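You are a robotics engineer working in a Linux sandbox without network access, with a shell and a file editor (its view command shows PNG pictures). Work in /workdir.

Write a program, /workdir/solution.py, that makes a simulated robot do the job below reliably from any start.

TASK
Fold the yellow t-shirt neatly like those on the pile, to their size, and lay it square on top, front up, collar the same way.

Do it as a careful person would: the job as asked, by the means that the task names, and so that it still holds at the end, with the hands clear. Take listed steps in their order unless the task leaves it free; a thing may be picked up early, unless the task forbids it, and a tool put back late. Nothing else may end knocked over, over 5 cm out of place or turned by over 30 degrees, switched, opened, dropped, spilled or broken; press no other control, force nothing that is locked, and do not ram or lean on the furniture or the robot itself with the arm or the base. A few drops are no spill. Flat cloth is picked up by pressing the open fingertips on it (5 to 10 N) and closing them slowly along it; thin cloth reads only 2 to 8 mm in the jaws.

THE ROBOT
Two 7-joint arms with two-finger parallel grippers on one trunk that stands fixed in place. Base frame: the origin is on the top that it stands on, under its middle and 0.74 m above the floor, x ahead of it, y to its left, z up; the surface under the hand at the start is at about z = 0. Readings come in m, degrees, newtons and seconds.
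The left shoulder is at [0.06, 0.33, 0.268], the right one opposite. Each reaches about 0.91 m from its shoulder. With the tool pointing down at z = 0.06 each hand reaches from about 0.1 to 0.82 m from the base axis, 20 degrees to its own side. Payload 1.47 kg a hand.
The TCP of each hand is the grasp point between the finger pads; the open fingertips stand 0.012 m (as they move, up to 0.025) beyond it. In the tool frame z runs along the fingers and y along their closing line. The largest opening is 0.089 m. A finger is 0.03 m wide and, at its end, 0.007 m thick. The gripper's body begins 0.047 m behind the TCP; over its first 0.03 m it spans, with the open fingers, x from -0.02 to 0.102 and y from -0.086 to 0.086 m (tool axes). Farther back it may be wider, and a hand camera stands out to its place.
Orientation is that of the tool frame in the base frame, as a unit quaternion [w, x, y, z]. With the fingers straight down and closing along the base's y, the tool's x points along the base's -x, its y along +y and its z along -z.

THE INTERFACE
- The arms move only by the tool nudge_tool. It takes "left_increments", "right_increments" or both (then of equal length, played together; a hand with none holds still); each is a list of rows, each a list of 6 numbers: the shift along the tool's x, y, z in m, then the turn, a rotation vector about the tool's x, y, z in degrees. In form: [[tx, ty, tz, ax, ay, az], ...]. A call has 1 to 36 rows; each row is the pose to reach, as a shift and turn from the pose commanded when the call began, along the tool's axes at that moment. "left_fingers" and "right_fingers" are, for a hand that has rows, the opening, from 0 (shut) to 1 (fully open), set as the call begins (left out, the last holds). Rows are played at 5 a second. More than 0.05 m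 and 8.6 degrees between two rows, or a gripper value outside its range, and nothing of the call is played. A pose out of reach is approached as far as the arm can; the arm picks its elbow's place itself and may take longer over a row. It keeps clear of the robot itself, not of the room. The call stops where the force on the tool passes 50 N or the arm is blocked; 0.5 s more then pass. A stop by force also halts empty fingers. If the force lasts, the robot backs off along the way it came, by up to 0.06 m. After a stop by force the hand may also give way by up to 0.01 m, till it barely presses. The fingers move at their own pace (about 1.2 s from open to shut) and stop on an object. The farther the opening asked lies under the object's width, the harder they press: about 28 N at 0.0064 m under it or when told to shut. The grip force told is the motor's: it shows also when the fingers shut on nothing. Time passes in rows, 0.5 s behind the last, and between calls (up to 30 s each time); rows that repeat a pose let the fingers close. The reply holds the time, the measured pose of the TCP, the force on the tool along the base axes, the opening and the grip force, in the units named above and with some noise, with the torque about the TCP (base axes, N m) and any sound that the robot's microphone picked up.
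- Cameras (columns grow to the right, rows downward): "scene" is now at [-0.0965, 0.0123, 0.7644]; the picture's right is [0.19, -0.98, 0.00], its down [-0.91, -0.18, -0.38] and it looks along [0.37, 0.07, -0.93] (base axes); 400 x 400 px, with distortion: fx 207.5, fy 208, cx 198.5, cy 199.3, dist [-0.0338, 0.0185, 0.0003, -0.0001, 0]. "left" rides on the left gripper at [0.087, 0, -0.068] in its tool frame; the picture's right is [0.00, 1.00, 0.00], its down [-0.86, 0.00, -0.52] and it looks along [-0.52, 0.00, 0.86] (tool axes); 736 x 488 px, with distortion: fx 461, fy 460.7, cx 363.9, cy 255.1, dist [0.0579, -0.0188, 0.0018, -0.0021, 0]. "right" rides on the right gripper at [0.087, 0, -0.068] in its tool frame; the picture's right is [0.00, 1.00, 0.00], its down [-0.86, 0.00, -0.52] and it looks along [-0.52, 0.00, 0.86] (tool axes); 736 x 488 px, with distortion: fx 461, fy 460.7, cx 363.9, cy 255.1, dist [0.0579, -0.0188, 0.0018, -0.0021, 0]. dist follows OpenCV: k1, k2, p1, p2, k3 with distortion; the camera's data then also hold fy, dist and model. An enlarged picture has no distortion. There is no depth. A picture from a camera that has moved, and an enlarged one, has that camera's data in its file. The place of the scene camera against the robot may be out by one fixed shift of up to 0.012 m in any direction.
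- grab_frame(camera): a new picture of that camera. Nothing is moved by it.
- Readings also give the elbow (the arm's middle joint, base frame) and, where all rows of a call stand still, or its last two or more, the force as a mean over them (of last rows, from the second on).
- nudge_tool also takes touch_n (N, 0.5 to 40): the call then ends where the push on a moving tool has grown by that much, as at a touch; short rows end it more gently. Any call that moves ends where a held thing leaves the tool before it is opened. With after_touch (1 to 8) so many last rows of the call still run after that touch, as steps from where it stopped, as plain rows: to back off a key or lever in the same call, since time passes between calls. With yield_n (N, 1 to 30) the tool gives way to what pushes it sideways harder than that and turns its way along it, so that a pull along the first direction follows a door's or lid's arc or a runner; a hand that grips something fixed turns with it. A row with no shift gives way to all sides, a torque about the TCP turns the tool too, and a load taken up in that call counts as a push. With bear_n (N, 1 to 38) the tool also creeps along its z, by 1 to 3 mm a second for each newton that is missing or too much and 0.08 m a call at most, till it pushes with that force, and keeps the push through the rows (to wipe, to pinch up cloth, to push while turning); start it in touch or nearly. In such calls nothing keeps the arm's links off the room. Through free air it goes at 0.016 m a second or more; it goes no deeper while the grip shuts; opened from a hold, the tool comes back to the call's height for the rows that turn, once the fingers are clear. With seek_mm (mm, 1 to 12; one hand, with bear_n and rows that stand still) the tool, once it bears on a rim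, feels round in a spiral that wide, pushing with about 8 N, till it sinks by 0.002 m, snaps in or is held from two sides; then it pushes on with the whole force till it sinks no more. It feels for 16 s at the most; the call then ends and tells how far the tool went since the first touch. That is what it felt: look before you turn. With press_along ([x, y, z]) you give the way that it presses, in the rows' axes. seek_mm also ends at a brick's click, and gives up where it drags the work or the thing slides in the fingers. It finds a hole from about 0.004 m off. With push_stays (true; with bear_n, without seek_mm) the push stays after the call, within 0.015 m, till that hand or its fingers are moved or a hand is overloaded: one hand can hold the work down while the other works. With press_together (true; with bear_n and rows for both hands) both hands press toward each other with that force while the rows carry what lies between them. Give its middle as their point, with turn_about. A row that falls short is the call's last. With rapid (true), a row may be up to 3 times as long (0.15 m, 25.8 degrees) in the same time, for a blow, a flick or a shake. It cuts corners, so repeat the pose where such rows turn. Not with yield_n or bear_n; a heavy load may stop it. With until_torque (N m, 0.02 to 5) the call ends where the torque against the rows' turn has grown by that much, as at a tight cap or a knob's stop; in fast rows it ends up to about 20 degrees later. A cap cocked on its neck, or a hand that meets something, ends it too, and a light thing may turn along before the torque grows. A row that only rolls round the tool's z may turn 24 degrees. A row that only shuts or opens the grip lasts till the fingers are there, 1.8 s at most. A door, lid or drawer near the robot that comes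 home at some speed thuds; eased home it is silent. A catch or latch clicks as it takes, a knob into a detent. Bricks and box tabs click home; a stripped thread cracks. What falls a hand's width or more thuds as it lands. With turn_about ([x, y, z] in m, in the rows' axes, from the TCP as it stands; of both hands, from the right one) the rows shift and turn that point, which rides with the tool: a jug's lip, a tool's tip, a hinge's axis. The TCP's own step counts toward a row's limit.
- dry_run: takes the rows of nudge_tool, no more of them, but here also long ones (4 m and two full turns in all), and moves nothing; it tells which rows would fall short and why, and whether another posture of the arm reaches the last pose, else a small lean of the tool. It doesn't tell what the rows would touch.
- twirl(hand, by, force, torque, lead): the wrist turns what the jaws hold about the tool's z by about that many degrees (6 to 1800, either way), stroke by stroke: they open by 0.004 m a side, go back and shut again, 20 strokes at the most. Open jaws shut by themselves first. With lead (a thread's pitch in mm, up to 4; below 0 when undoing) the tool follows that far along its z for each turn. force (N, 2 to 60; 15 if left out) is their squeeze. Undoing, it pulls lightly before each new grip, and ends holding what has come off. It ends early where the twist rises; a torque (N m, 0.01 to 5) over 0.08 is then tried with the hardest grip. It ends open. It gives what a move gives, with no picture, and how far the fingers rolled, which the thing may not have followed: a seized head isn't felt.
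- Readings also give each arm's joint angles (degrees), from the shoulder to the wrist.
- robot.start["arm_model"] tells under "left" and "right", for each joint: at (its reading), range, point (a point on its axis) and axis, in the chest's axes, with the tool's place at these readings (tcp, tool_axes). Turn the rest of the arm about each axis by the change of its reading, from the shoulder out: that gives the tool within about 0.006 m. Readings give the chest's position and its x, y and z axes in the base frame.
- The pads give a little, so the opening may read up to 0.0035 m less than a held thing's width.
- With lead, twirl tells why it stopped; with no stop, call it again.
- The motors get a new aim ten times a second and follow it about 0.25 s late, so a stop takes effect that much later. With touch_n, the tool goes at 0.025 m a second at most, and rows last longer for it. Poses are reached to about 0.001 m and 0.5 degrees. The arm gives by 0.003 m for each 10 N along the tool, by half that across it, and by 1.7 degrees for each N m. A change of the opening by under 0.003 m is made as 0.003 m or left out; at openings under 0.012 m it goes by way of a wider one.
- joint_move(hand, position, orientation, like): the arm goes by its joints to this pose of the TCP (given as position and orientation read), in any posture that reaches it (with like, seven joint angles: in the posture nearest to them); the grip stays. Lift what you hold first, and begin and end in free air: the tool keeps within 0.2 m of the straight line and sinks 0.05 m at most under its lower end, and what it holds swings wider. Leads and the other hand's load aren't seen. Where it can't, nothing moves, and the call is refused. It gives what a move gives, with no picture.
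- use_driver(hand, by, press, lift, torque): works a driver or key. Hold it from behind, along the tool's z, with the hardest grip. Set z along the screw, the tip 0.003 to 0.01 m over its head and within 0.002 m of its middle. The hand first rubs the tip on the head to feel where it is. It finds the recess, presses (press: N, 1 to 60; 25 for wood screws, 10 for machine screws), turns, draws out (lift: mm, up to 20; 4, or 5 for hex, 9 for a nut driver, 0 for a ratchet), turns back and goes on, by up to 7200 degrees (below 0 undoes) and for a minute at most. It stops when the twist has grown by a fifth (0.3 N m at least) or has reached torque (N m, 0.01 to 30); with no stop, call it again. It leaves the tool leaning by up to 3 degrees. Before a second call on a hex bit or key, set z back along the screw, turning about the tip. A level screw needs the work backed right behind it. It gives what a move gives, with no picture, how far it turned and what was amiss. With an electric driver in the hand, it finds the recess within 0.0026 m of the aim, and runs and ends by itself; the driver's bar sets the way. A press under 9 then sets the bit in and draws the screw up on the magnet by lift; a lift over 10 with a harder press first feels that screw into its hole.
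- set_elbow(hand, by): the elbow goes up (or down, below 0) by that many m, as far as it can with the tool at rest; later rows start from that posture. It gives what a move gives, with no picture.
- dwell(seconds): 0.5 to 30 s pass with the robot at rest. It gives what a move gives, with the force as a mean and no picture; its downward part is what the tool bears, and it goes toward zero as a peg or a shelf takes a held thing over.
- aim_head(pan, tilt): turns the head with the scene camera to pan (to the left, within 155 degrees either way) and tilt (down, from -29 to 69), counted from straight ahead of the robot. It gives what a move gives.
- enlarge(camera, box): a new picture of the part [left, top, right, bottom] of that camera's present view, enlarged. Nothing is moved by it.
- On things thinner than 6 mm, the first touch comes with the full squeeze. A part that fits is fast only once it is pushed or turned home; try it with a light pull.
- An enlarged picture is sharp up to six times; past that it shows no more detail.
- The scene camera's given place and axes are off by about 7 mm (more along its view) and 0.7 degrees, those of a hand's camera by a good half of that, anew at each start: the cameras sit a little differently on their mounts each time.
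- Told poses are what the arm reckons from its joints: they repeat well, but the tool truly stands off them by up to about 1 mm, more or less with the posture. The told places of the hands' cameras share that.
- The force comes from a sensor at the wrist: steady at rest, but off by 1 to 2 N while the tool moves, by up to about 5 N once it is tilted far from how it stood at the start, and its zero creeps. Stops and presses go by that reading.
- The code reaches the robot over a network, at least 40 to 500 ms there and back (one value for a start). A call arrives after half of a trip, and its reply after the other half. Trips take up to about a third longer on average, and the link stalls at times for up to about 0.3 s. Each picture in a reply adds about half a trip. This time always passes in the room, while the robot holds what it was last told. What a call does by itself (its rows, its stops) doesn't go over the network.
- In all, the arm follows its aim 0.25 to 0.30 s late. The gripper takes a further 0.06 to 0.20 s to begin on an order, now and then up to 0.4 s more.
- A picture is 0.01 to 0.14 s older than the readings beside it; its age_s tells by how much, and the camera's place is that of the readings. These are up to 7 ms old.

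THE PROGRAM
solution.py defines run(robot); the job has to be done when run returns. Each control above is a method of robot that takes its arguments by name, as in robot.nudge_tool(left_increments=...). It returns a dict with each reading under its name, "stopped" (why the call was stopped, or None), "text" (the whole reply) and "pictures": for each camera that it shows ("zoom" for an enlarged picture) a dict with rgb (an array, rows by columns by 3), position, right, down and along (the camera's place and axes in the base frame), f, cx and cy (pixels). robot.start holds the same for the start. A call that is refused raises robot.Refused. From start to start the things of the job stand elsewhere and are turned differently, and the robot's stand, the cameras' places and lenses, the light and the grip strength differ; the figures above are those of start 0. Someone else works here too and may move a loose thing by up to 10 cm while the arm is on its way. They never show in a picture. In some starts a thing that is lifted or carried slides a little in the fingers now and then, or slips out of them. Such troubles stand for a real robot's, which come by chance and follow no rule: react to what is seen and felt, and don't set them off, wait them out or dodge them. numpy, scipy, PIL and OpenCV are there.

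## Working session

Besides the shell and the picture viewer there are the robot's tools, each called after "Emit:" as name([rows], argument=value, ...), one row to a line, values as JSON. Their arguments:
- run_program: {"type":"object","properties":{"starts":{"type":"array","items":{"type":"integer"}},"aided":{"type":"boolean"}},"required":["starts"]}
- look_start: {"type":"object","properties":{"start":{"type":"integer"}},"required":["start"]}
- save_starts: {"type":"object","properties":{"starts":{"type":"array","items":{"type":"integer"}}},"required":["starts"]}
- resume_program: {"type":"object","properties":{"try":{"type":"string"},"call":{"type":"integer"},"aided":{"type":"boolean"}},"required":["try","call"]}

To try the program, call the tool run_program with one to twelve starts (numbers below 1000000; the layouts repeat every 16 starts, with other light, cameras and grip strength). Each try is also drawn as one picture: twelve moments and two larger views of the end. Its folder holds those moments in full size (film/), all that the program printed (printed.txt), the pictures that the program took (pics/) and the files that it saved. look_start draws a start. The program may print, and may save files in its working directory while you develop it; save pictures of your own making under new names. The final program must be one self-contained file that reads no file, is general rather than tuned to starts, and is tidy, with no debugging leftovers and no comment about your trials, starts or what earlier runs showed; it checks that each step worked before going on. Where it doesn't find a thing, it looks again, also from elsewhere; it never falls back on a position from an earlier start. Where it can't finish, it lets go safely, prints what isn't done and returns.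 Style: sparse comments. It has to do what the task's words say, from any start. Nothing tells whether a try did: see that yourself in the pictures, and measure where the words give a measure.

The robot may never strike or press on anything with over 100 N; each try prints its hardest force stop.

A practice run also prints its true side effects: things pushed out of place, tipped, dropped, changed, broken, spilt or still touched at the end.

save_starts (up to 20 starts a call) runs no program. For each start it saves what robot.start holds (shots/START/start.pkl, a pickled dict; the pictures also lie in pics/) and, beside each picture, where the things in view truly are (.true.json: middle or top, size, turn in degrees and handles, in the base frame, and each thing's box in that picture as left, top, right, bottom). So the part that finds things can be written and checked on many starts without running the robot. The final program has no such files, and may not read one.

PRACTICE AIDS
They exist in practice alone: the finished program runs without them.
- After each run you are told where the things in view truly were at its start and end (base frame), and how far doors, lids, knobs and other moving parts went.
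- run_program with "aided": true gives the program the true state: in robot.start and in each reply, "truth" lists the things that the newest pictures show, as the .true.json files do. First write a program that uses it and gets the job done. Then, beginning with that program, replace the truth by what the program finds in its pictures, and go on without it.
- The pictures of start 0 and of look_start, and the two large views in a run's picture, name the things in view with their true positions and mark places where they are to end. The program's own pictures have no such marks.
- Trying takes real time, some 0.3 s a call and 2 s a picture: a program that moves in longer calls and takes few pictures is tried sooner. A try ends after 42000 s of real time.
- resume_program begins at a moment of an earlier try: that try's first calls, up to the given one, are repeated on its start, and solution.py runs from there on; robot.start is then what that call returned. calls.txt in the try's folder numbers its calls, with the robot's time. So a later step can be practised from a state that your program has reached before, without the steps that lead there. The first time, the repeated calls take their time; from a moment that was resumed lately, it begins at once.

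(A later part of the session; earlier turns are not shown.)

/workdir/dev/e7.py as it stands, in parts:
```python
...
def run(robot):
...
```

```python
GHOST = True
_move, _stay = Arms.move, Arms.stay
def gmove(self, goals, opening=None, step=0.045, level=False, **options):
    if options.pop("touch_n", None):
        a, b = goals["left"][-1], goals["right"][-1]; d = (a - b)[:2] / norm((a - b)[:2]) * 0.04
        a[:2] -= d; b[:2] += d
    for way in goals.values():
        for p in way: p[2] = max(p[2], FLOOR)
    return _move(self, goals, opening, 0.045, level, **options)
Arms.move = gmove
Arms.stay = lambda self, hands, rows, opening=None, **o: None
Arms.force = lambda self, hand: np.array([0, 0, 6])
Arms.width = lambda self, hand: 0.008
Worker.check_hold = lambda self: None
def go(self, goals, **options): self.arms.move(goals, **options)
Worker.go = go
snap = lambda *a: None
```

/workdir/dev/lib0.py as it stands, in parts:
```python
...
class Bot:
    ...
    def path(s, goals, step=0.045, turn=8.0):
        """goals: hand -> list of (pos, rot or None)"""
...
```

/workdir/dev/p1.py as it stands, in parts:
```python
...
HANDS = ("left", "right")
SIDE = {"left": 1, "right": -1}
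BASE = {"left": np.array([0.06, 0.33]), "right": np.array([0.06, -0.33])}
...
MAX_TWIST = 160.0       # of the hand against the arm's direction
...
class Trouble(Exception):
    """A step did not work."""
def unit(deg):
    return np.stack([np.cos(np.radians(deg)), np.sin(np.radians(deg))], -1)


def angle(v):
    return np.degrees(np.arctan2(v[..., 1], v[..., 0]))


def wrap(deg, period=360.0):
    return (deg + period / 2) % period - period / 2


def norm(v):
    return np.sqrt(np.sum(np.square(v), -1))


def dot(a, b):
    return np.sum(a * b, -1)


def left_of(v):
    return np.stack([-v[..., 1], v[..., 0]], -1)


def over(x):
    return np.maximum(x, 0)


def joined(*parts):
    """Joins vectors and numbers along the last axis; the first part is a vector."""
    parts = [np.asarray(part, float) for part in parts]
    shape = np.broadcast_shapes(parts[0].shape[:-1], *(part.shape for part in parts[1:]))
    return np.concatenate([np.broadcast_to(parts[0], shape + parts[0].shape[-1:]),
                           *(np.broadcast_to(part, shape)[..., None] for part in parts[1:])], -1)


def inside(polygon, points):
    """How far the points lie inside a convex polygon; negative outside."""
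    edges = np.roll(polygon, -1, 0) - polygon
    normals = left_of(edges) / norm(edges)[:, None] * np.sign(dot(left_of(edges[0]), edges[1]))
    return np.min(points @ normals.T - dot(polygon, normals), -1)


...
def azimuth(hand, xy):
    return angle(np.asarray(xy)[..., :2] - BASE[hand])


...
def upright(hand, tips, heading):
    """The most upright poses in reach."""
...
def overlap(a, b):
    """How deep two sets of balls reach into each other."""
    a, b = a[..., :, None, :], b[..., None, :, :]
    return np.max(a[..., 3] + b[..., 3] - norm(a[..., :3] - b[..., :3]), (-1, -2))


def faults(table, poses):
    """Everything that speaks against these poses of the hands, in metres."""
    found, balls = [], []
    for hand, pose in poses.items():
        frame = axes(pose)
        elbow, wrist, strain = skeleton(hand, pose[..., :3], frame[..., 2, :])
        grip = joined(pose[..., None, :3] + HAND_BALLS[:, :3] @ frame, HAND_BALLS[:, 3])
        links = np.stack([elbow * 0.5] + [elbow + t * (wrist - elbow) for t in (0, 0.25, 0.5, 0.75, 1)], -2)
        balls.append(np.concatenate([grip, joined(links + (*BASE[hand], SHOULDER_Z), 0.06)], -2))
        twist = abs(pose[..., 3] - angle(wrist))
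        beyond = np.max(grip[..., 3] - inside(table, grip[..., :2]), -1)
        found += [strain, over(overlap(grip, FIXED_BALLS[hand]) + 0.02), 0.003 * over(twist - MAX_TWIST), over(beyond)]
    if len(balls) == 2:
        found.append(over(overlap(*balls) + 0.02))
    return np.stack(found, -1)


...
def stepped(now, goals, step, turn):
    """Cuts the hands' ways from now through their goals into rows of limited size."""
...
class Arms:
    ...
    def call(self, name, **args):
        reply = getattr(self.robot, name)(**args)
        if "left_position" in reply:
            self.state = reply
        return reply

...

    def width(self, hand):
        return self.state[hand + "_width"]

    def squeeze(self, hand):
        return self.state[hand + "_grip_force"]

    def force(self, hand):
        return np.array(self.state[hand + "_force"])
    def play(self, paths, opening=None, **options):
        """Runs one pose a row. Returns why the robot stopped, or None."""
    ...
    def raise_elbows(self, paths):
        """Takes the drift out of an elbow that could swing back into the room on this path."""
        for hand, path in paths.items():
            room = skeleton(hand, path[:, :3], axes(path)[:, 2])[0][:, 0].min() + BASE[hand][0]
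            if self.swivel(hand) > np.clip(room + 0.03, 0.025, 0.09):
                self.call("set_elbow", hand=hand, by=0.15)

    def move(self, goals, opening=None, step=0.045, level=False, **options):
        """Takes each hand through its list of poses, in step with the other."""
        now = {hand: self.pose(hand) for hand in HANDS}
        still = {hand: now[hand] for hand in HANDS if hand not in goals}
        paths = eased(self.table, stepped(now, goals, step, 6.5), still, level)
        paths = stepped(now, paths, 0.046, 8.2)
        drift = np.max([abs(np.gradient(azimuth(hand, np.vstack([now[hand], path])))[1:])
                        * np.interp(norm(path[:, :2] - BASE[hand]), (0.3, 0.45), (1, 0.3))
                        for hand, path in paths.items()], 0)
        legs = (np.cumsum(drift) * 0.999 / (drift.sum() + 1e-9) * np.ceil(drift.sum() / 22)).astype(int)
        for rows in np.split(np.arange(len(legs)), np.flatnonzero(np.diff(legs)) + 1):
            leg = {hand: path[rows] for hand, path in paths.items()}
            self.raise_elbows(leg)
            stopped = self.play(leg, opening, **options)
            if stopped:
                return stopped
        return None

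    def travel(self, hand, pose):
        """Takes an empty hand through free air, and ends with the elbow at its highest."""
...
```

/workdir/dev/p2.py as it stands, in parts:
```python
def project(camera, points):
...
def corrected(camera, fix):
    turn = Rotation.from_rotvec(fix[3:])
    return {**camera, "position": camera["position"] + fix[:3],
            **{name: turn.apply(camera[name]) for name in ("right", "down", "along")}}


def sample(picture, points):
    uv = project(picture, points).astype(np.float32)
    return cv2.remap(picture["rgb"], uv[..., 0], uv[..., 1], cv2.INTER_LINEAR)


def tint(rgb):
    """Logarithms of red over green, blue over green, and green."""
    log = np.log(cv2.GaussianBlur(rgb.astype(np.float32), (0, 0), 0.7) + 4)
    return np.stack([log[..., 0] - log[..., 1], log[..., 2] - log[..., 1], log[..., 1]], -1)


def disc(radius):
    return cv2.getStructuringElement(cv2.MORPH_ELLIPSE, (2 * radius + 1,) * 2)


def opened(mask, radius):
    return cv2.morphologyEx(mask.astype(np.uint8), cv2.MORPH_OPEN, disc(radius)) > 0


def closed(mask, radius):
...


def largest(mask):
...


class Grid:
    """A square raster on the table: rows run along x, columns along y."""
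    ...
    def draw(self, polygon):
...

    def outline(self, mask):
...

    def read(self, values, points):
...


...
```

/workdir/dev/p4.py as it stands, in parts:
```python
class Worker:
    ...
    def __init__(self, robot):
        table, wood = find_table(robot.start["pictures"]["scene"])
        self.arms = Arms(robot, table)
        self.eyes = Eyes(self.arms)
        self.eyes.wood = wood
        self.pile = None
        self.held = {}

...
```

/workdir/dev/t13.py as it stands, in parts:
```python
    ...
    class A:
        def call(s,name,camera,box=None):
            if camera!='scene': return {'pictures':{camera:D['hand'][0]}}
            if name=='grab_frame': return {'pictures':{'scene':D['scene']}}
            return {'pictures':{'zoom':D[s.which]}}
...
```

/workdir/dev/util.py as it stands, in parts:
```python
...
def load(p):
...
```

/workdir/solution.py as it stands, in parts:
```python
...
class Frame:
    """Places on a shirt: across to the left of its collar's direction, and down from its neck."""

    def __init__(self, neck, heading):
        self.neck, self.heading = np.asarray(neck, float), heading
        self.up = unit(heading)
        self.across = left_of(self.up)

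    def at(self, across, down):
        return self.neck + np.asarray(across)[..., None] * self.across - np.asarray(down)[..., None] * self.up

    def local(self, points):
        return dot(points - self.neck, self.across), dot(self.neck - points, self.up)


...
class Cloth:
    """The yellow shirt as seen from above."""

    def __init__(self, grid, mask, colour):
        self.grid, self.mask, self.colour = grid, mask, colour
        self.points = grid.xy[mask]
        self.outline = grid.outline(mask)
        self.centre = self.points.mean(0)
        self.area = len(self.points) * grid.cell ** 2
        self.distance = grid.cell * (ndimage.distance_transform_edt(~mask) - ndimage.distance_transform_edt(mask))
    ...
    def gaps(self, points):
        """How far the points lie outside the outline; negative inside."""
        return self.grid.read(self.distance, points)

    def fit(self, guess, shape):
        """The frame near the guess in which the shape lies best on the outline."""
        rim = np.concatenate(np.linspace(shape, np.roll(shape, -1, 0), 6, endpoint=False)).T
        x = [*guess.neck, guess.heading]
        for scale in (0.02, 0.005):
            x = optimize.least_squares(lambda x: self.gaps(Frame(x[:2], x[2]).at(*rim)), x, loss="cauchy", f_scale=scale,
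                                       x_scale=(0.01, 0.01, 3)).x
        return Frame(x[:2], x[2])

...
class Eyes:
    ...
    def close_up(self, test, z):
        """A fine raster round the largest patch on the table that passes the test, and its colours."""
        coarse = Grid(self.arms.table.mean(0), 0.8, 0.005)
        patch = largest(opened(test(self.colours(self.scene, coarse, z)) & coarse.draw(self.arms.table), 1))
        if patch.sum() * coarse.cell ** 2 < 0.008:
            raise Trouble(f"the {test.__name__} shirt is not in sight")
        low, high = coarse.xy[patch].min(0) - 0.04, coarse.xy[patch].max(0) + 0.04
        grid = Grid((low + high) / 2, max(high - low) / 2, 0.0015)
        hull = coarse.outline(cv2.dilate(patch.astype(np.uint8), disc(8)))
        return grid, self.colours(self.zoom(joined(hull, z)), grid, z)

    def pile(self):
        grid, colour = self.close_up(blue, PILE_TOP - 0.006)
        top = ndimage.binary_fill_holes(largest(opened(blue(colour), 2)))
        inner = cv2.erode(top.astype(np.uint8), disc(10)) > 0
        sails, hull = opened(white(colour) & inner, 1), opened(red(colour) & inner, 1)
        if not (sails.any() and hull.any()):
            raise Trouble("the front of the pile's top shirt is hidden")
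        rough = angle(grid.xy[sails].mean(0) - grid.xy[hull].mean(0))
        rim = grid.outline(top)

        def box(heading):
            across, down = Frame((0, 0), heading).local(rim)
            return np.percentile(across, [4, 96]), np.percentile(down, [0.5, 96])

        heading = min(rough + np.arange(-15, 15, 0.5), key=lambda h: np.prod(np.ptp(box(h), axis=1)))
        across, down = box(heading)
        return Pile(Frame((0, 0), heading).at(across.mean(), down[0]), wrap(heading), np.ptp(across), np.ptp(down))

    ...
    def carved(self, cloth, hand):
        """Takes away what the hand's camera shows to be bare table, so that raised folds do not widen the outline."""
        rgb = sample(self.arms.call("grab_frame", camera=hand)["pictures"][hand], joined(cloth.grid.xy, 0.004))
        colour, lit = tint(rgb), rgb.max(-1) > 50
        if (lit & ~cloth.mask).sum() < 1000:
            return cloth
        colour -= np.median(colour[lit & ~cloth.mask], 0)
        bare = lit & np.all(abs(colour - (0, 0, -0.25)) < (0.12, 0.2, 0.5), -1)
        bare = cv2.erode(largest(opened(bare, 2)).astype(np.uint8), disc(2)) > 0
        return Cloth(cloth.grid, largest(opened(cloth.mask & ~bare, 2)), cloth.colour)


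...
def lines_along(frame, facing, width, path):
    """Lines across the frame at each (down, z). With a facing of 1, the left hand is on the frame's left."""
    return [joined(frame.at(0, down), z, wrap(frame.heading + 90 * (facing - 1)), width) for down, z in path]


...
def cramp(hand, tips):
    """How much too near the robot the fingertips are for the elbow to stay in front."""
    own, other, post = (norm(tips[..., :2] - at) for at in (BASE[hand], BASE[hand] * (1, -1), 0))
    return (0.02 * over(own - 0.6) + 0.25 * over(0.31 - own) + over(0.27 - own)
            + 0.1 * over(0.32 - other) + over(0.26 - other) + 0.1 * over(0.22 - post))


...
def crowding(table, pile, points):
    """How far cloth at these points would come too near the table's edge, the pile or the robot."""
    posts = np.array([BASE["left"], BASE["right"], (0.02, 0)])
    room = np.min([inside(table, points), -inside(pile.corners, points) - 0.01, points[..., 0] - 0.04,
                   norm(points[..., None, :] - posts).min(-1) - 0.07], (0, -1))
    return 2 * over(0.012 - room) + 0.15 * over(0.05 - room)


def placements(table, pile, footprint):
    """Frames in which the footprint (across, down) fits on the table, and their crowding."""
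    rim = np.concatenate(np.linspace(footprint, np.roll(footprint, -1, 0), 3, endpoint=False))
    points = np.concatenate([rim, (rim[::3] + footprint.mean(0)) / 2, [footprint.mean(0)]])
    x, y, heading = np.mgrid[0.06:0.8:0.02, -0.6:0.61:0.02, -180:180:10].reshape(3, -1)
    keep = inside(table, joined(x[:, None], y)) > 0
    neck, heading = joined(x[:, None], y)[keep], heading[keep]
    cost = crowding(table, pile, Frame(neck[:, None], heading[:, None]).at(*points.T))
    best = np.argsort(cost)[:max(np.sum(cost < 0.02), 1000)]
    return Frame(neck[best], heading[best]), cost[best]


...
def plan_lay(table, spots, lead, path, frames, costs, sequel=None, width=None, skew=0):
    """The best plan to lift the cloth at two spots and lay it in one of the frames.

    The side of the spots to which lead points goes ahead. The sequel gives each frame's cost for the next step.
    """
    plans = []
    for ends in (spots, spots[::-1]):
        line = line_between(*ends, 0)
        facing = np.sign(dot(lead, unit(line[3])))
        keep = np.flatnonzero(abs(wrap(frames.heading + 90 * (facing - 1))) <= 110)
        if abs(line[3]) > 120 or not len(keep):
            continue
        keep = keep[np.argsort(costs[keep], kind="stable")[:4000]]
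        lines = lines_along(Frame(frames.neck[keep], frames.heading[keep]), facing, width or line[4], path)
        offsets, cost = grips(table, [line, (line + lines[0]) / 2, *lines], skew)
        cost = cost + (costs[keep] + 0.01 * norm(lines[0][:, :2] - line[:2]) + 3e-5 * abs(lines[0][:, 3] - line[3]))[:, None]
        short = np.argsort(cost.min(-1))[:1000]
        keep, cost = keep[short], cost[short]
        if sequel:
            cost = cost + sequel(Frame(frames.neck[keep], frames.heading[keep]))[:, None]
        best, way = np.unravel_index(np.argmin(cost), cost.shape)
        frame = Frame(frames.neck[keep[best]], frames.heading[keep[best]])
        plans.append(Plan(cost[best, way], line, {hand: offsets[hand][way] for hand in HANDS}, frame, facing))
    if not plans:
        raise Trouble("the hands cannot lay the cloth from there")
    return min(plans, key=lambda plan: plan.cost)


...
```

```bash
cd /workdir/dev; mkdir -p old/e7; cp p1.py p2.py p3.py p4.py dbg.py e7.py mock.py ghost.py old/e7/
python3 - <<'E'
s=open('p1.py').read()
s=s.replace('''        paths = stepped(now, paths, 0.046, 8.2)
        drift =''','''        drift =''')
s=s.replace('''            self.raise_elbows(leg)
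            stopped = self.play(leg, opening, **options)''','''            self.raise_elbows(leg)
            stopped = self.play(stepped(self.poses(), leg, 0.046, 8.2), opening, **options)''')
s=s.replace('''        now = {hand: self.pose(hand) for hand in HANDS}
        still''','''        now = self.poses()
        still''')
s=s.replace('''    def width(self, hand):''','''    def poses(self):
        return {hand: self.pose(hand) for hand in HANDS}

    def width(self, hand):''')
s=s.replace('''    def squeeze(self, hand):
        return self.state[hand + "_grip_force"]

''','')
s=s.replace("found.append(over(overlap(*balls) + 0.02))","depth = overlap(*balls)\n        found.append(over(depth + 0.02) + 3 * over(depth))")
open('p1.py','w').write(s)
E
cat > p3.py <<'E'


PILE_TOP = 0.042
LENGTH = 0.435          # of the shirt, from its neck to its hem
HULL = 0.157            # from the neck down to the hull of the printed boat
# Half of the flat shirt's outline: across from its middle line, and down from its neck.
HALF_SHIRT = np.array([(0.054, 0), (0.13, 0.04), (0.215, 0.085), (0.185, 0.175), (0.157, 0.18), (0.157, LENGTH)])
SHIRT = np.vstack([HALF_SHIRT, HALF_SHIRT[::-1] * (-1, 1)])
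STRIP = np.array([(0.054, 0), (0.09, 0.02), (0.09, LENGTH), (-0.09, LENGTH), (-0.09, 0.02), (-0.054, 0)])
SQUARE = np.array([(1, 1), (1, -1), (-1, -1), (-1, 1)])
BOTH = np.array([1, -1])


class Frame:
    """Places on a shirt: across to the left of its collar's direction, and down from its neck."""

    def __init__(self, neck, heading):
        self.neck, self.heading = np.asarray(neck, float), np.asarray(heading, float)
        self.up = unit(heading)
        self.across = left_of(self.up)

    def __getitem__(self, index):
        return Frame(self.neck[index], self.heading[index])

    def at(self, across, down):
        return self.neck + np.asarray(across)[..., None] * self.across - np.asarray(down)[..., None] * self.up

    def local(self, points):
        return dot(points - self.neck, self.across), dot(self.neck - points, self.up)


class Pile(Frame):
    def __init__(self, neck, heading, width, length):
        super().__init__(neck, heading)
        self.width, self.length = width, length
        self.corners = self.at(SQUARE[:, 0] * width / 2, (1 + SQUARE[:, 1]) * length / 2)


def yellow(colour):
    return (colour[..., 1] < -0.28) & (colour[..., 0] > -0.1)


def blue(colour):
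    return (colour[..., 1] > 0.35) & (colour[..., 0] < -0.25) & (colour[..., 1] + 0.35 * colour[..., 0] > 0.2)


def red(colour):
    return colour[..., 0] > 0.4


def white(colour):
    return (colour[..., 1] > 0.05) & (colour[..., 2] > 0.05) & (colour[..., 0] > -0.22)


def bare(colour):
    return np.all(abs(colour - (0, 0, -0.2)) < (0.08, 0.1, 0.45), -1)


def find_boat(grid, colour, mask):
    """The rough frame of a shirt whose print shows, or None."""
    hull = largest(opened(red(colour) & mask, 1))
    if hull.sum() * grid.cell ** 2 < 4e-4:
        return None
    middle = grid.xy[hull].mean(0)
    sails = opened(white(colour) & mask & (norm(grid.xy - middle) < 0.08), 1)
    if sails.sum() * grid.cell ** 2 < 6e-4:
        return None
    heading = angle(grid.xy[sails].mean(0) - middle)
    return Frame(middle + HULL * unit(heading), heading)


class Cloth:
    """The yellow shirt as seen from above."""

    def __init__(self, grid, mask, boat=None):
        self.grid, self.mask, self.boat = grid, mask, boat
        self.points = grid.xy[mask]
        self.outline = grid.outline(mask)
        self.centre = self.points.mean(0)
        self.distance = grid.cell * (ndimage.distance_transform_edt(~mask) - ndimage.distance_transform_edt(mask))

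    def inward(self, point, reach=0.03):
        way = self.points[norm(self.points - point) < reach].mean(0) - point
        return way / norm(way)

    def farthest(self, way):
        return self.outline[np.argmax(self.outline @ way)]

    def ends(self):
        rim = self.outline[::2]
        return rim[list(np.unravel_index(np.argmax(norm(rim[:, None] - rim)), (len(rim),) * 2))]

    def gaps(self, points):
        """How far the points lie outside the outline; negative inside."""
        return self.grid.read(self.distance, points)

    def reach(self, starts, way):
        """How far the cloth goes on from each start."""
        steps = np.arange(0, 0.5, 0.001)
        return steps[np.argmax(self.gaps(starts[..., None, :] + steps[:, None] * way) > 0, -1)]

    def edge(self, starts, way, inset=0):
        return starts + (self.reach(starts, way) - inset)[..., None] * way

    def sides(self, frame, downs):
        """How far it reaches to the left and to the right of the frame's middle line."""
        return np.array([self.reach(frame.at(0, downs), side * frame.across) for side in BOTH])

    def fit(self, guess, shape):
        """The frame near the guess in which the shape lies best on the outline."""
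        rim = np.concatenate(np.linspace(shape, np.roll(shape, -1, 0), 6, endpoint=False)).T
        x = [*guess.neck, guess.heading]
        for scale in (0.03, 0.01):
            x = optimize.least_squares(lambda x: self.gaps(Frame(x[:2], x[2]).at(*rim)), x, loss="cauchy", f_scale=scale,
                                       x_scale=(0.01, 0.01, 3)).x
        return Frame(x[:2], x[2])

    def squared(self, guess, shape, downs):
        """The frame midway between the sides, with its neck at the collar's end."""
        frame = self.fit(guess, shape)
        left, right = self.sides(frame, downs)
        slope, shift = np.polyfit(downs, (left - right) / 2, 1)
        frame = Frame(frame.at(shift, 0), frame.heading - np.degrees(slope))
        across, down = frame.local(self.outline)
        collar = [down[abs(across - 0.05 * side) < 0.03].min(initial=1) for side in BOTH]
        return Frame(frame.at(0, np.mean(collar)), frame.heading)

    def off_middle(self, frame):
        return frame.local(self.boat.at(0, HULL))[0] if self.boat else 0.0

    def as_flat(self, guess):
        """Its frame as a spread shirt, and how far it is from lying flat: under 1 is good."""
        downs = np.linspace(0.24, 0.39, 6)
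        frame = self.squared(guess, SHIRT, downs)
        lengths = [self.reach(frame.at(0.09 * BOTH, 0.2), way * frame.up) for way in BOTH]
        flaws = [(self.sides(frame, downs) - 0.157) / 0.022, (lengths[0] - 0.175) / 0.025, (lengths[1] + 0.2 - LENGTH) / 0.03,
                 self.off_middle(frame) / 0.016]
        return frame, np.array([np.max(np.abs(flaw)) for flaw in flaws])

    def as_strip(self, guess, width):
        """Its frame with the sides tucked under, and how far it is from a neat strip: under 1 is good."""
        downs = np.linspace(0.06, 0.39, 12)
        frame = self.squared(guess, STRIP, downs)
        sides = self.sides(frame, downs)
        across, down = frame.local(self.outline)
        flaws = [(sides.sum(0).mean() - width) / 0.035, (abs(across).max() - sides.mean()) / 0.025, (down.max() - LENGTH) / 0.03,
                 self.off_middle(frame) / 0.022]
        return frame, np.abs(flaws)


class Eyes:
    """Finds the pile and the shirt."""

    def __init__(self, arms, wood):
        self.arms, self.wood = arms, wood
        self.fix = np.zeros(6)
        self.scene = None

    def grab(self):
        return corrected(self.arms.call("grab_frame", camera="scene")["pictures"]["scene"], self.fix)

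    def look(self):
        self.scene = self.grab()

    def zoom(self, points):
        uv = project(self.scene, points)
        limit = np.array(self.scene["rgb"].shape[1::-1]) - 1
        half = np.clip(np.ptp(uv, axis=0).max() / 2, 33, limit.min() / 2)
        middle = np.clip((uv.min(0) + uv.max(0)) / 2, half, limit - half)
        box = [int(v) for v in (*(middle - half), *(middle + half))]
        return corrected(self.arms.call("enlarge", camera="scene", box=box)["pictures"]["zoom"], self.fix)

    def colours(self, picture, grid, z):
        return tint(sample(picture, joined(grid.xy, z))) - self.wood

    def patch(self, test, z):
        """The largest patch on the table that passes the test, on a coarse raster."""
        grid = Grid(self.arms.table.mean(0), 0.8, 0.005)
        return grid, largest(closed(opened(test(self.colours(self.scene, grid, z)) & grid.draw(self.arms.table), 1), 4))

    def close_up(self, test, z):
        """A fine raster round that patch, and its colours."""
        coarse, patch = self.patch(test, z)
        if patch.sum() * coarse.cell ** 2 < 0.008:
            raise Trouble(f"the {test.__name__} shirt is not in sight")
        low, high = coarse.xy[patch].min(0) - 0.04, coarse.xy[patch].max(0) + 0.04
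        grid = Grid((low + high) / 2, max(high - low) / 2, 0.0015)
        hull = coarse.outline(cv2.dilate(patch.astype(np.uint8), disc(8)))
        return grid, self.colours(self.zoom(joined(hull, z)), grid, z)

    def vacated(self, test, z):
        """The area of that patch where a new picture shows the bare table."""
        grid, patch = self.patch(test, z)
        return opened(patch & bare(self.colours(self.grab(), grid, z)), 2).sum() * grid.cell ** 2

    def pile(self):
        grid, colour = self.close_up(blue, PILE_TOP - 0.006)
        top = ndimage.binary_fill_holes(largest(opened(blue(colour), 2)))
        boat = find_boat(grid, colour, cv2.erode(top.astype(np.uint8), disc(10)) > 0)
        if not boat:
            raise Trouble("the front of the pile's top shirt is hidden")
        rim = grid.outline(top)

        def box(heading):
            across, down = Frame((0, 0), heading).local(rim)
            return np.percentile(across, [4, 96]) + (-0.006, 0.006), np.percentile(down, [0.5, 96]) + (-0.005, 0.005)

        heading = min(boat.heading + np.arange(-15, 15, 0.5), key=lambda h: np.prod(np.ptp(box(h), axis=1)))
        across, down = box(heading)
        return Pile(Frame((0, 0), heading).at(across.mean(), down[0]), wrap(heading), np.ptp(across), np.ptp(down))

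    def cloth(self, z=0.006):
        grid, colour = self.close_up(yellow, z)
        plain = opened(yellow(colour) & grid.draw(self.arms.table), 1)
        printed = closed(plain, 20) & (red(colour) | blue(colour) | white(colour))
        mask = ndimage.binary_fill_holes(largest(closed(plain | opened(printed, 2), 3)))
        return Cloth(grid, mask, find_boat(grid, colour, mask))

    def carved(self, cloth, hand):
        """Takes away what the hand's camera shows to be bare table, so that raised folds do not widen the outline."""
        rgb = sample(self.arms.call("grab_frame", camera=hand)["pictures"][hand], joined(cloth.grid.xy, 0.004))
        colour, lit = tint(rgb), rgb.max(-1) > 50
        if (lit & ~cloth.mask).sum() < 1000:
            return cloth
        colour -= np.median(colour[lit & ~cloth.mask], 0)
        table = lit & np.all(abs(colour - (0, 0, -0.25)) < (0.12, 0.2, 0.5), -1)
        table = cv2.erode(largest(opened(table, 2)).astype(np.uint8), disc(2)) > 0
        return Cloth(cloth.grid, largest(opened(cloth.mask & ~table, 2)))


# A line is [x, y, z of the middle between the fingertips, turn, width].
# At a turn of 0 the left hand is straight to the left of the right one.

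def line_between(left, right, z):
    return joined((left + right) / 2, z, wrap(angle(left - right) - 90), norm(left - right))


def tips_of(line):
    half = line[..., 4:] / 2 * unit(line[..., 3] + 90)
    return {hand: joined(line[..., :2] + SIDE[hand] * half, line[..., 2]) for hand in HANDS}


def lines_along(frame, facing, width, path):
    """Lines across the frame at each (down, z). With a facing of 1, the left hand is on the frame's left."""
    return [joined(frame.at(0, down), z, wrap(frame.heading + 90 * (facing - 1)), width) for down, z in path]


def within_twist(hand, tips, heading):
    way = azimuth(hand, tips)
    return way + np.clip(heading - way, -MAX_TWIST, MAX_TWIST)


def cramp(hand, tips):
    """How much too near the robot the fingertips are for the elbow to stay in front."""
    own, other, post = (norm(tips[..., :2] - at) for at in (BASE[hand], BASE[hand] * (1, -1), 0))
    return (0.02 * over(own - 0.6) + 0.25 * over(0.31 - own) + over(0.27 - own)
            + 0.1 * over(0.32 - other) + over(0.26 - other) + 0.1 * over(0.22 - post))


def grips(table, lines, skew=0):
    """The four ways to pinch at the first line, and what each costs on all lines.

    A way is each hand's heading against the line's turn. With no skew, the jaws close across the line.
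    """
    offsets, cost = {}, 0
    for k, line in enumerate(lines):
        line, poses, down = line[..., None, :], {}, k in (0, len(lines) - 1)
        for (hand, tips), flips in zip(tips_of(line).items(), ([0, 0, 180, 180], [0, 180, 0, 180])):
            if k == 0:
                way = azimuth(hand, tips) - line[..., 3]
                offsets[hand] = way + wrap(90 + skew + np.array(flips) - way)
            heading = offsets[hand] + line[..., 3]
            pose = poses[hand] = upright(hand, tips, within_twist(hand, tips, heading))
            uneven = abs(dot(pose[..., 4:], left_of(unit(heading))))
            cost = cost + cramp(hand, tips) + 1e-4 * norm(pose[..., 4:]) + 5e-5 * over(abs(heading - azimuth(hand, tips)) - 130)
            cost = cost + (3e-4 + 1.5e-3 * down) * abs(pose[..., 3] - heading) + 1e-3 * down * uneven
        turn = abs(line[..., 3])
        cost = cost + faults(table, poses).sum(-1) * (1 if down else 0.5) + 2e-4 * over(turn - 60) + 3e-3 * over(turn - 90)
    return offsets, cost


def least_cost(table, *lines, skew=0):
    return grips(table, lines, skew)[1].min(-1)


def crowding(table, pile, points):
    """How far cloth at these points would come too near the table's edge, the pile or the robot."""
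    posts = np.array([BASE["left"], BASE["right"], (0.02, 0)])
    rooms = np.min([inside(table, points), -inside(pile.corners, points) - 0.015,
                    np.minimum(points[..., 0] - 0.04, norm(points[..., None, :] - posts).min(-1) - 0.07)], -1)
    return np.tensordot((2, 4, 2), over(0.012 - rooms), 1) + 0.15 * over(0.05 - rooms.min(0))


def placements(table, pile, footprint):
    """Frames in which the footprint (across, down) fits on the table, and their crowding."""
    rim = np.concatenate(np.linspace(footprint, np.roll(footprint, -1, 0), 3, endpoint=False))
    points = np.concatenate([rim, (rim[::3] + footprint.mean(0)) / 2, [footprint.mean(0)]])
    x, y, heading = np.mgrid[0.06:0.8:0.02, -0.6:0.61:0.02, -180:180:10].reshape(3, -1)
    frames = Frame(joined(x[:, None], y), heading)
    frames = frames[inside(table, frames.neck) > 0]
    cost = crowding(table, pile, frames[:, None].at(*points.T))
    best = np.argsort(cost)[:max(np.sum(cost < 0.02), 1500)]
    return frames[best], cost[best]


class Lay:
    """A way to lay held cloth down: the hands' path as (down, z), and the frames in which it may be run.

    A frame's neck is where the hands end, and its heading is the way they travel.
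    The sequel tells what each frame will cost in the next step.
    """

    def __init__(self, table, path, width, frames, costs, sequel=None, skew=0):
        self.table, self.path, self.width, self.sequel, self.skew = table, path, width, sequel, skew
        self.frames, self.costs = frames, costs

    def best(self, facing, start=None):
        """The cheapest plan with this facing, from a pinch at the start line if there is one."""
        keep = np.flatnonzero(abs(wrap(self.frames.heading + 90 * (facing - 1))) <= 110)[:4000]
        if not len(keep):
            return None
        lines = lines_along(self.frames[keep], facing, self.width, [self.path[k] for k in (0, len(self.path) // 2, -1)])
        start = lines[0] if start is None else start
        offsets, cost = grips(self.table, [start, (start + lines[0]) / 2, *lines], self.skew)
        shift = lines[0] - start
        cost = cost + (self.costs[keep] + 0.01 * norm(shift[:, :2]) + 3e-5 * abs(shift[:, 3]))[:, None]
        short = np.argsort(cost.min(-1))[:1200]
        keep, cost = keep[short], cost[short]
        if self.sequel:
            cost = cost + self.sequel(self.frames[keep])[:, None]
        row, way = np.unravel_index(np.argmin(cost), cost.shape)
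        return Plan(cost[row, way], start, {hand: offsets[hand][..., way] for hand in HANDS}, self.frames[keep[row]], facing)

    def plan(self, spots, lead):
        """The best plan to pinch at two spots. The side of them to which lead points goes ahead."""
        starts = [line_between(*ends, 0) for ends in (spots, spots[::-1])]
        plans = [self.best(np.sign(dot(lead, unit(start[3]))), start) for start in starts if abs(start[3]) <= 120]
        if not any(plans):
            raise Trouble("the hands cannot lay the cloth from there")
        return min(filter(None, plans), key=lambda plan: plan.cost)


class Plan:
    """Where the hands pinch and how they are turned, and the frame in which they then lay the cloth."""

    def __init__(self, cost, line, offsets, frame, facing):
        self.cost, self.line, self.offsets, self.frame, self.facing = cost, line, offsets, frame, facing

    def lines(self, width, path):
        return lines_along(self.frame, self.facing, width, path)
E
cat > /tmp/c.py <<'E'
import pickle,numpy as np,glob,sys
np.set_printoptions(precision=2,suppress=True,linewidth=200)
exec(''.join(open('/workdir/dev/'+f).read() for f in ('p1.py','p2.py','p3.py')))
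class A: pass
def cloth_of(L,z=0.006):
    a=A(); a.table=L['table']; e=Eyes(a,L['wood']); e.scene=L['scene']; e.zoom=lambda p:L['picture']
    return e.cloth(z)
for n in (0,1,2,3,4,5,6,7,8,13,14,15):
    D=pickle.load(open(f'/workdir/runs/013_start{n}/data.pkl','rb'))
    for L in D['looks']:
        if L['tag'] not in('hem laid','strip'): continue
        c=cloth_of(L); K=Frame(*L['frame'])
        if not c.boat: print(n,L['tag'],'no boat'); continue
        if L['tag']=='strip':
            F,fl=c.as_strip(c.boat,0.189); s=c.sides(F,np.array([.05,.15,.226,.3,.39]))
        else:
            F,fl=c.as_flat(c.boat); s=c.sides(F,np.array([.24,.3,.39]))
        print(n,L['tag'][:5],'flaws',fl,'boat dh %.0f'%wrap(c.boat.heading-F.heading),'hull',np.array(F.local(c.boat.at(0,HULL)))*1000//1,'neck in plan',np.array(K.local(F.neck))*1000//1,'dh %.0f'%wrap(F.heading-K.heading),(s*1000).astype(int).tolist())
E
python3 /tmp/c.py | sort -k2,2 -s
```

```text
0 hem l flaws [7.14 0.2  2.03 0.73] boat dh -10 hull [-12. 163.] neck in plan [-30.  10.] dh -6 [[154, 153, 0], [150, 156, 0]]
1 hem l flaws [0.27 0.16 0.63 0.15] boat dh -13 hull [ -3. 165.] neck in plan [ 0. -9.] dh 1 [[161, 159, 155], [163, 159, 159]]
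2 hem l flaws [0.73 0.16 0.1  0.09] boat dh -7 hull [  1. 164.] neck in plan [ -7. -14.] dh -1 [[159, 155, 142], [159, 154, 141]]
3 hem l flaws [0.77 0.24 0.1  0.05] boat dh -12 hull [ -1. 162.] neck in plan [ -9. -18.] dh -1 [[159, 153, 140], [157, 154, 141]]
4 hem l flaws [0.36 0.16 0.73 0.25] boat dh -12 hull [ -5. 164.] neck in plan [-12. -14.] dh 0 [[162, 163, 155], [165, 160, 164]]
5 hem l flaws [2.18 0.2  0.53 0.37] boat dh -8 hull [ -6. 168.] neck in plan [ -5. -12.] dh 0 [[144, 137, 109], [145, 134, 112]]
6 hem l flaws [5.41 1.04 1.87 1.08] boat dh -2 hull [ 17. 159.] neck in plan [-54.  12.] dh -11 [[166, 157, 145], [157, 164, 38]]
7 hem l flaws [5.64 0.92 1.93 0.55] boat dh 2 hull [  8. 154.] neck in plan [-78.  31.] dh -18 [[158, 142, 102], [138, 152, 33]]
8 hem l flaws [0.45 0.12 0.8  0.45] boat dh -10 hull [  7. 167.] neck in plan [  2. -18.] dh 0 [[164, 160, 167], [158, 162, 157]]
13 hem l flaws [0.91 0.16 0.33 0.11] boat dh -11 hull [ -2. 161.] neck in plan [ 8. -6.] dh 1 [[157, 154, 137], [158, 153, 137]]
14 hem l flaws [0.77 0.28 0.03 0.33] boat dh -12 hull [  5. 159.] neck in plan [ -3. -12.] dh 2 [[157, 153, 140], [159, 153, 142]]
15 hem l flaws [7.14 0.88 2.57 0.27] boat dh 1 hull [  4. 157.] neck in plan [-81.  35.] dh -14 [[162, 153, 0], [156, 156, 0]]
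0 strip flaws [0.86 0.23 0.27 0.23] boat dh -13 hull [ -5. 145.] neck in plan [-1.  7.] dh 4 [[76, 82, 83, 81, 70], [84, 80, 79, 84, 66]]
1 strip flaws [0.66 0.42 0.38 0.66] boat dh -11 hull [ 14. 168.] neck in plan [-7. -5.] dh -0 [[81, 81, 84, 84, 86], [88, 77, 78, 83, 93]]
2 strip flaws [0.7  0.44 0.61 1.  ] boat dh -12 hull [ 21. 169.] neck in plan [-11.  -3.] dh 1 [[79, 81, 83, 84, 83], [85, 80, 77, 81, 91]]
3 strip flaws [0.61 0.24 0.41 0.45] boat dh -12 hull [ 10. 173.] neck in plan [ 0. -3.] dh 2 [[76, 84, 88, 86, 79], [89, 82, 80, 83, 89]]
4 strip flaws [0.52 0.55 0.17 0.2 ] boat dh -10 hull [  4. 169.] neck in plan [4. 1.] dh 4 [[70, 85, 87, 88, 84], [88, 83, 82, 84, 98]]
5 strip flaws [0.3  0.38 0.43 0.78] boat dh -16 hull [ 17. 172.] neck in plan [7. 1.] dh 3 [[83, 89, 93, 90, 87], [95, 88, 83, 88, 99]]
6 strip flaws [0.85 0.32 0.08 0.86] boat dh -8 hull [ 18. 155.] neck in plan [-8.  1.] dh -1 [[77, 78, 79, 80, 88], [76, 75, 82, 85, 79]]
7 strip flaws [1.   0.59 0.17 1.31] boat dh -1 hull [-29. 152.] neck in plan [  5. -12.] dh -0 [[84, 75, 73, 76, 87], [71, 76, 80, 81, 77]]
8 strip no boat
13 strip flaws [0.39 0.45 0.07 0.91] boat dh -4 hull [-21. 155.] neck in plan [ -3. -10.] dh -1 [[98, 85, 83, 85, 96], [82, 89, 91, 89, 84]]
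14 strip flaws [0.64 0.24 0.38 0.79] boat dh -15 hull [ 17. 168.] neck in plan [-12.  -6.] dh -1 [[83, 83, 85, 84, 84], [89, 80, 82, 81, 88]]
15 strip flaws [0.66 0.44 0.14 1.15] boat dh -7 hull [-26. 158.] neck in plan [ 33. -18.] dh 1 [[89, 84, 74, 79, 94], [80, 82, 87, 85, 80]]
```

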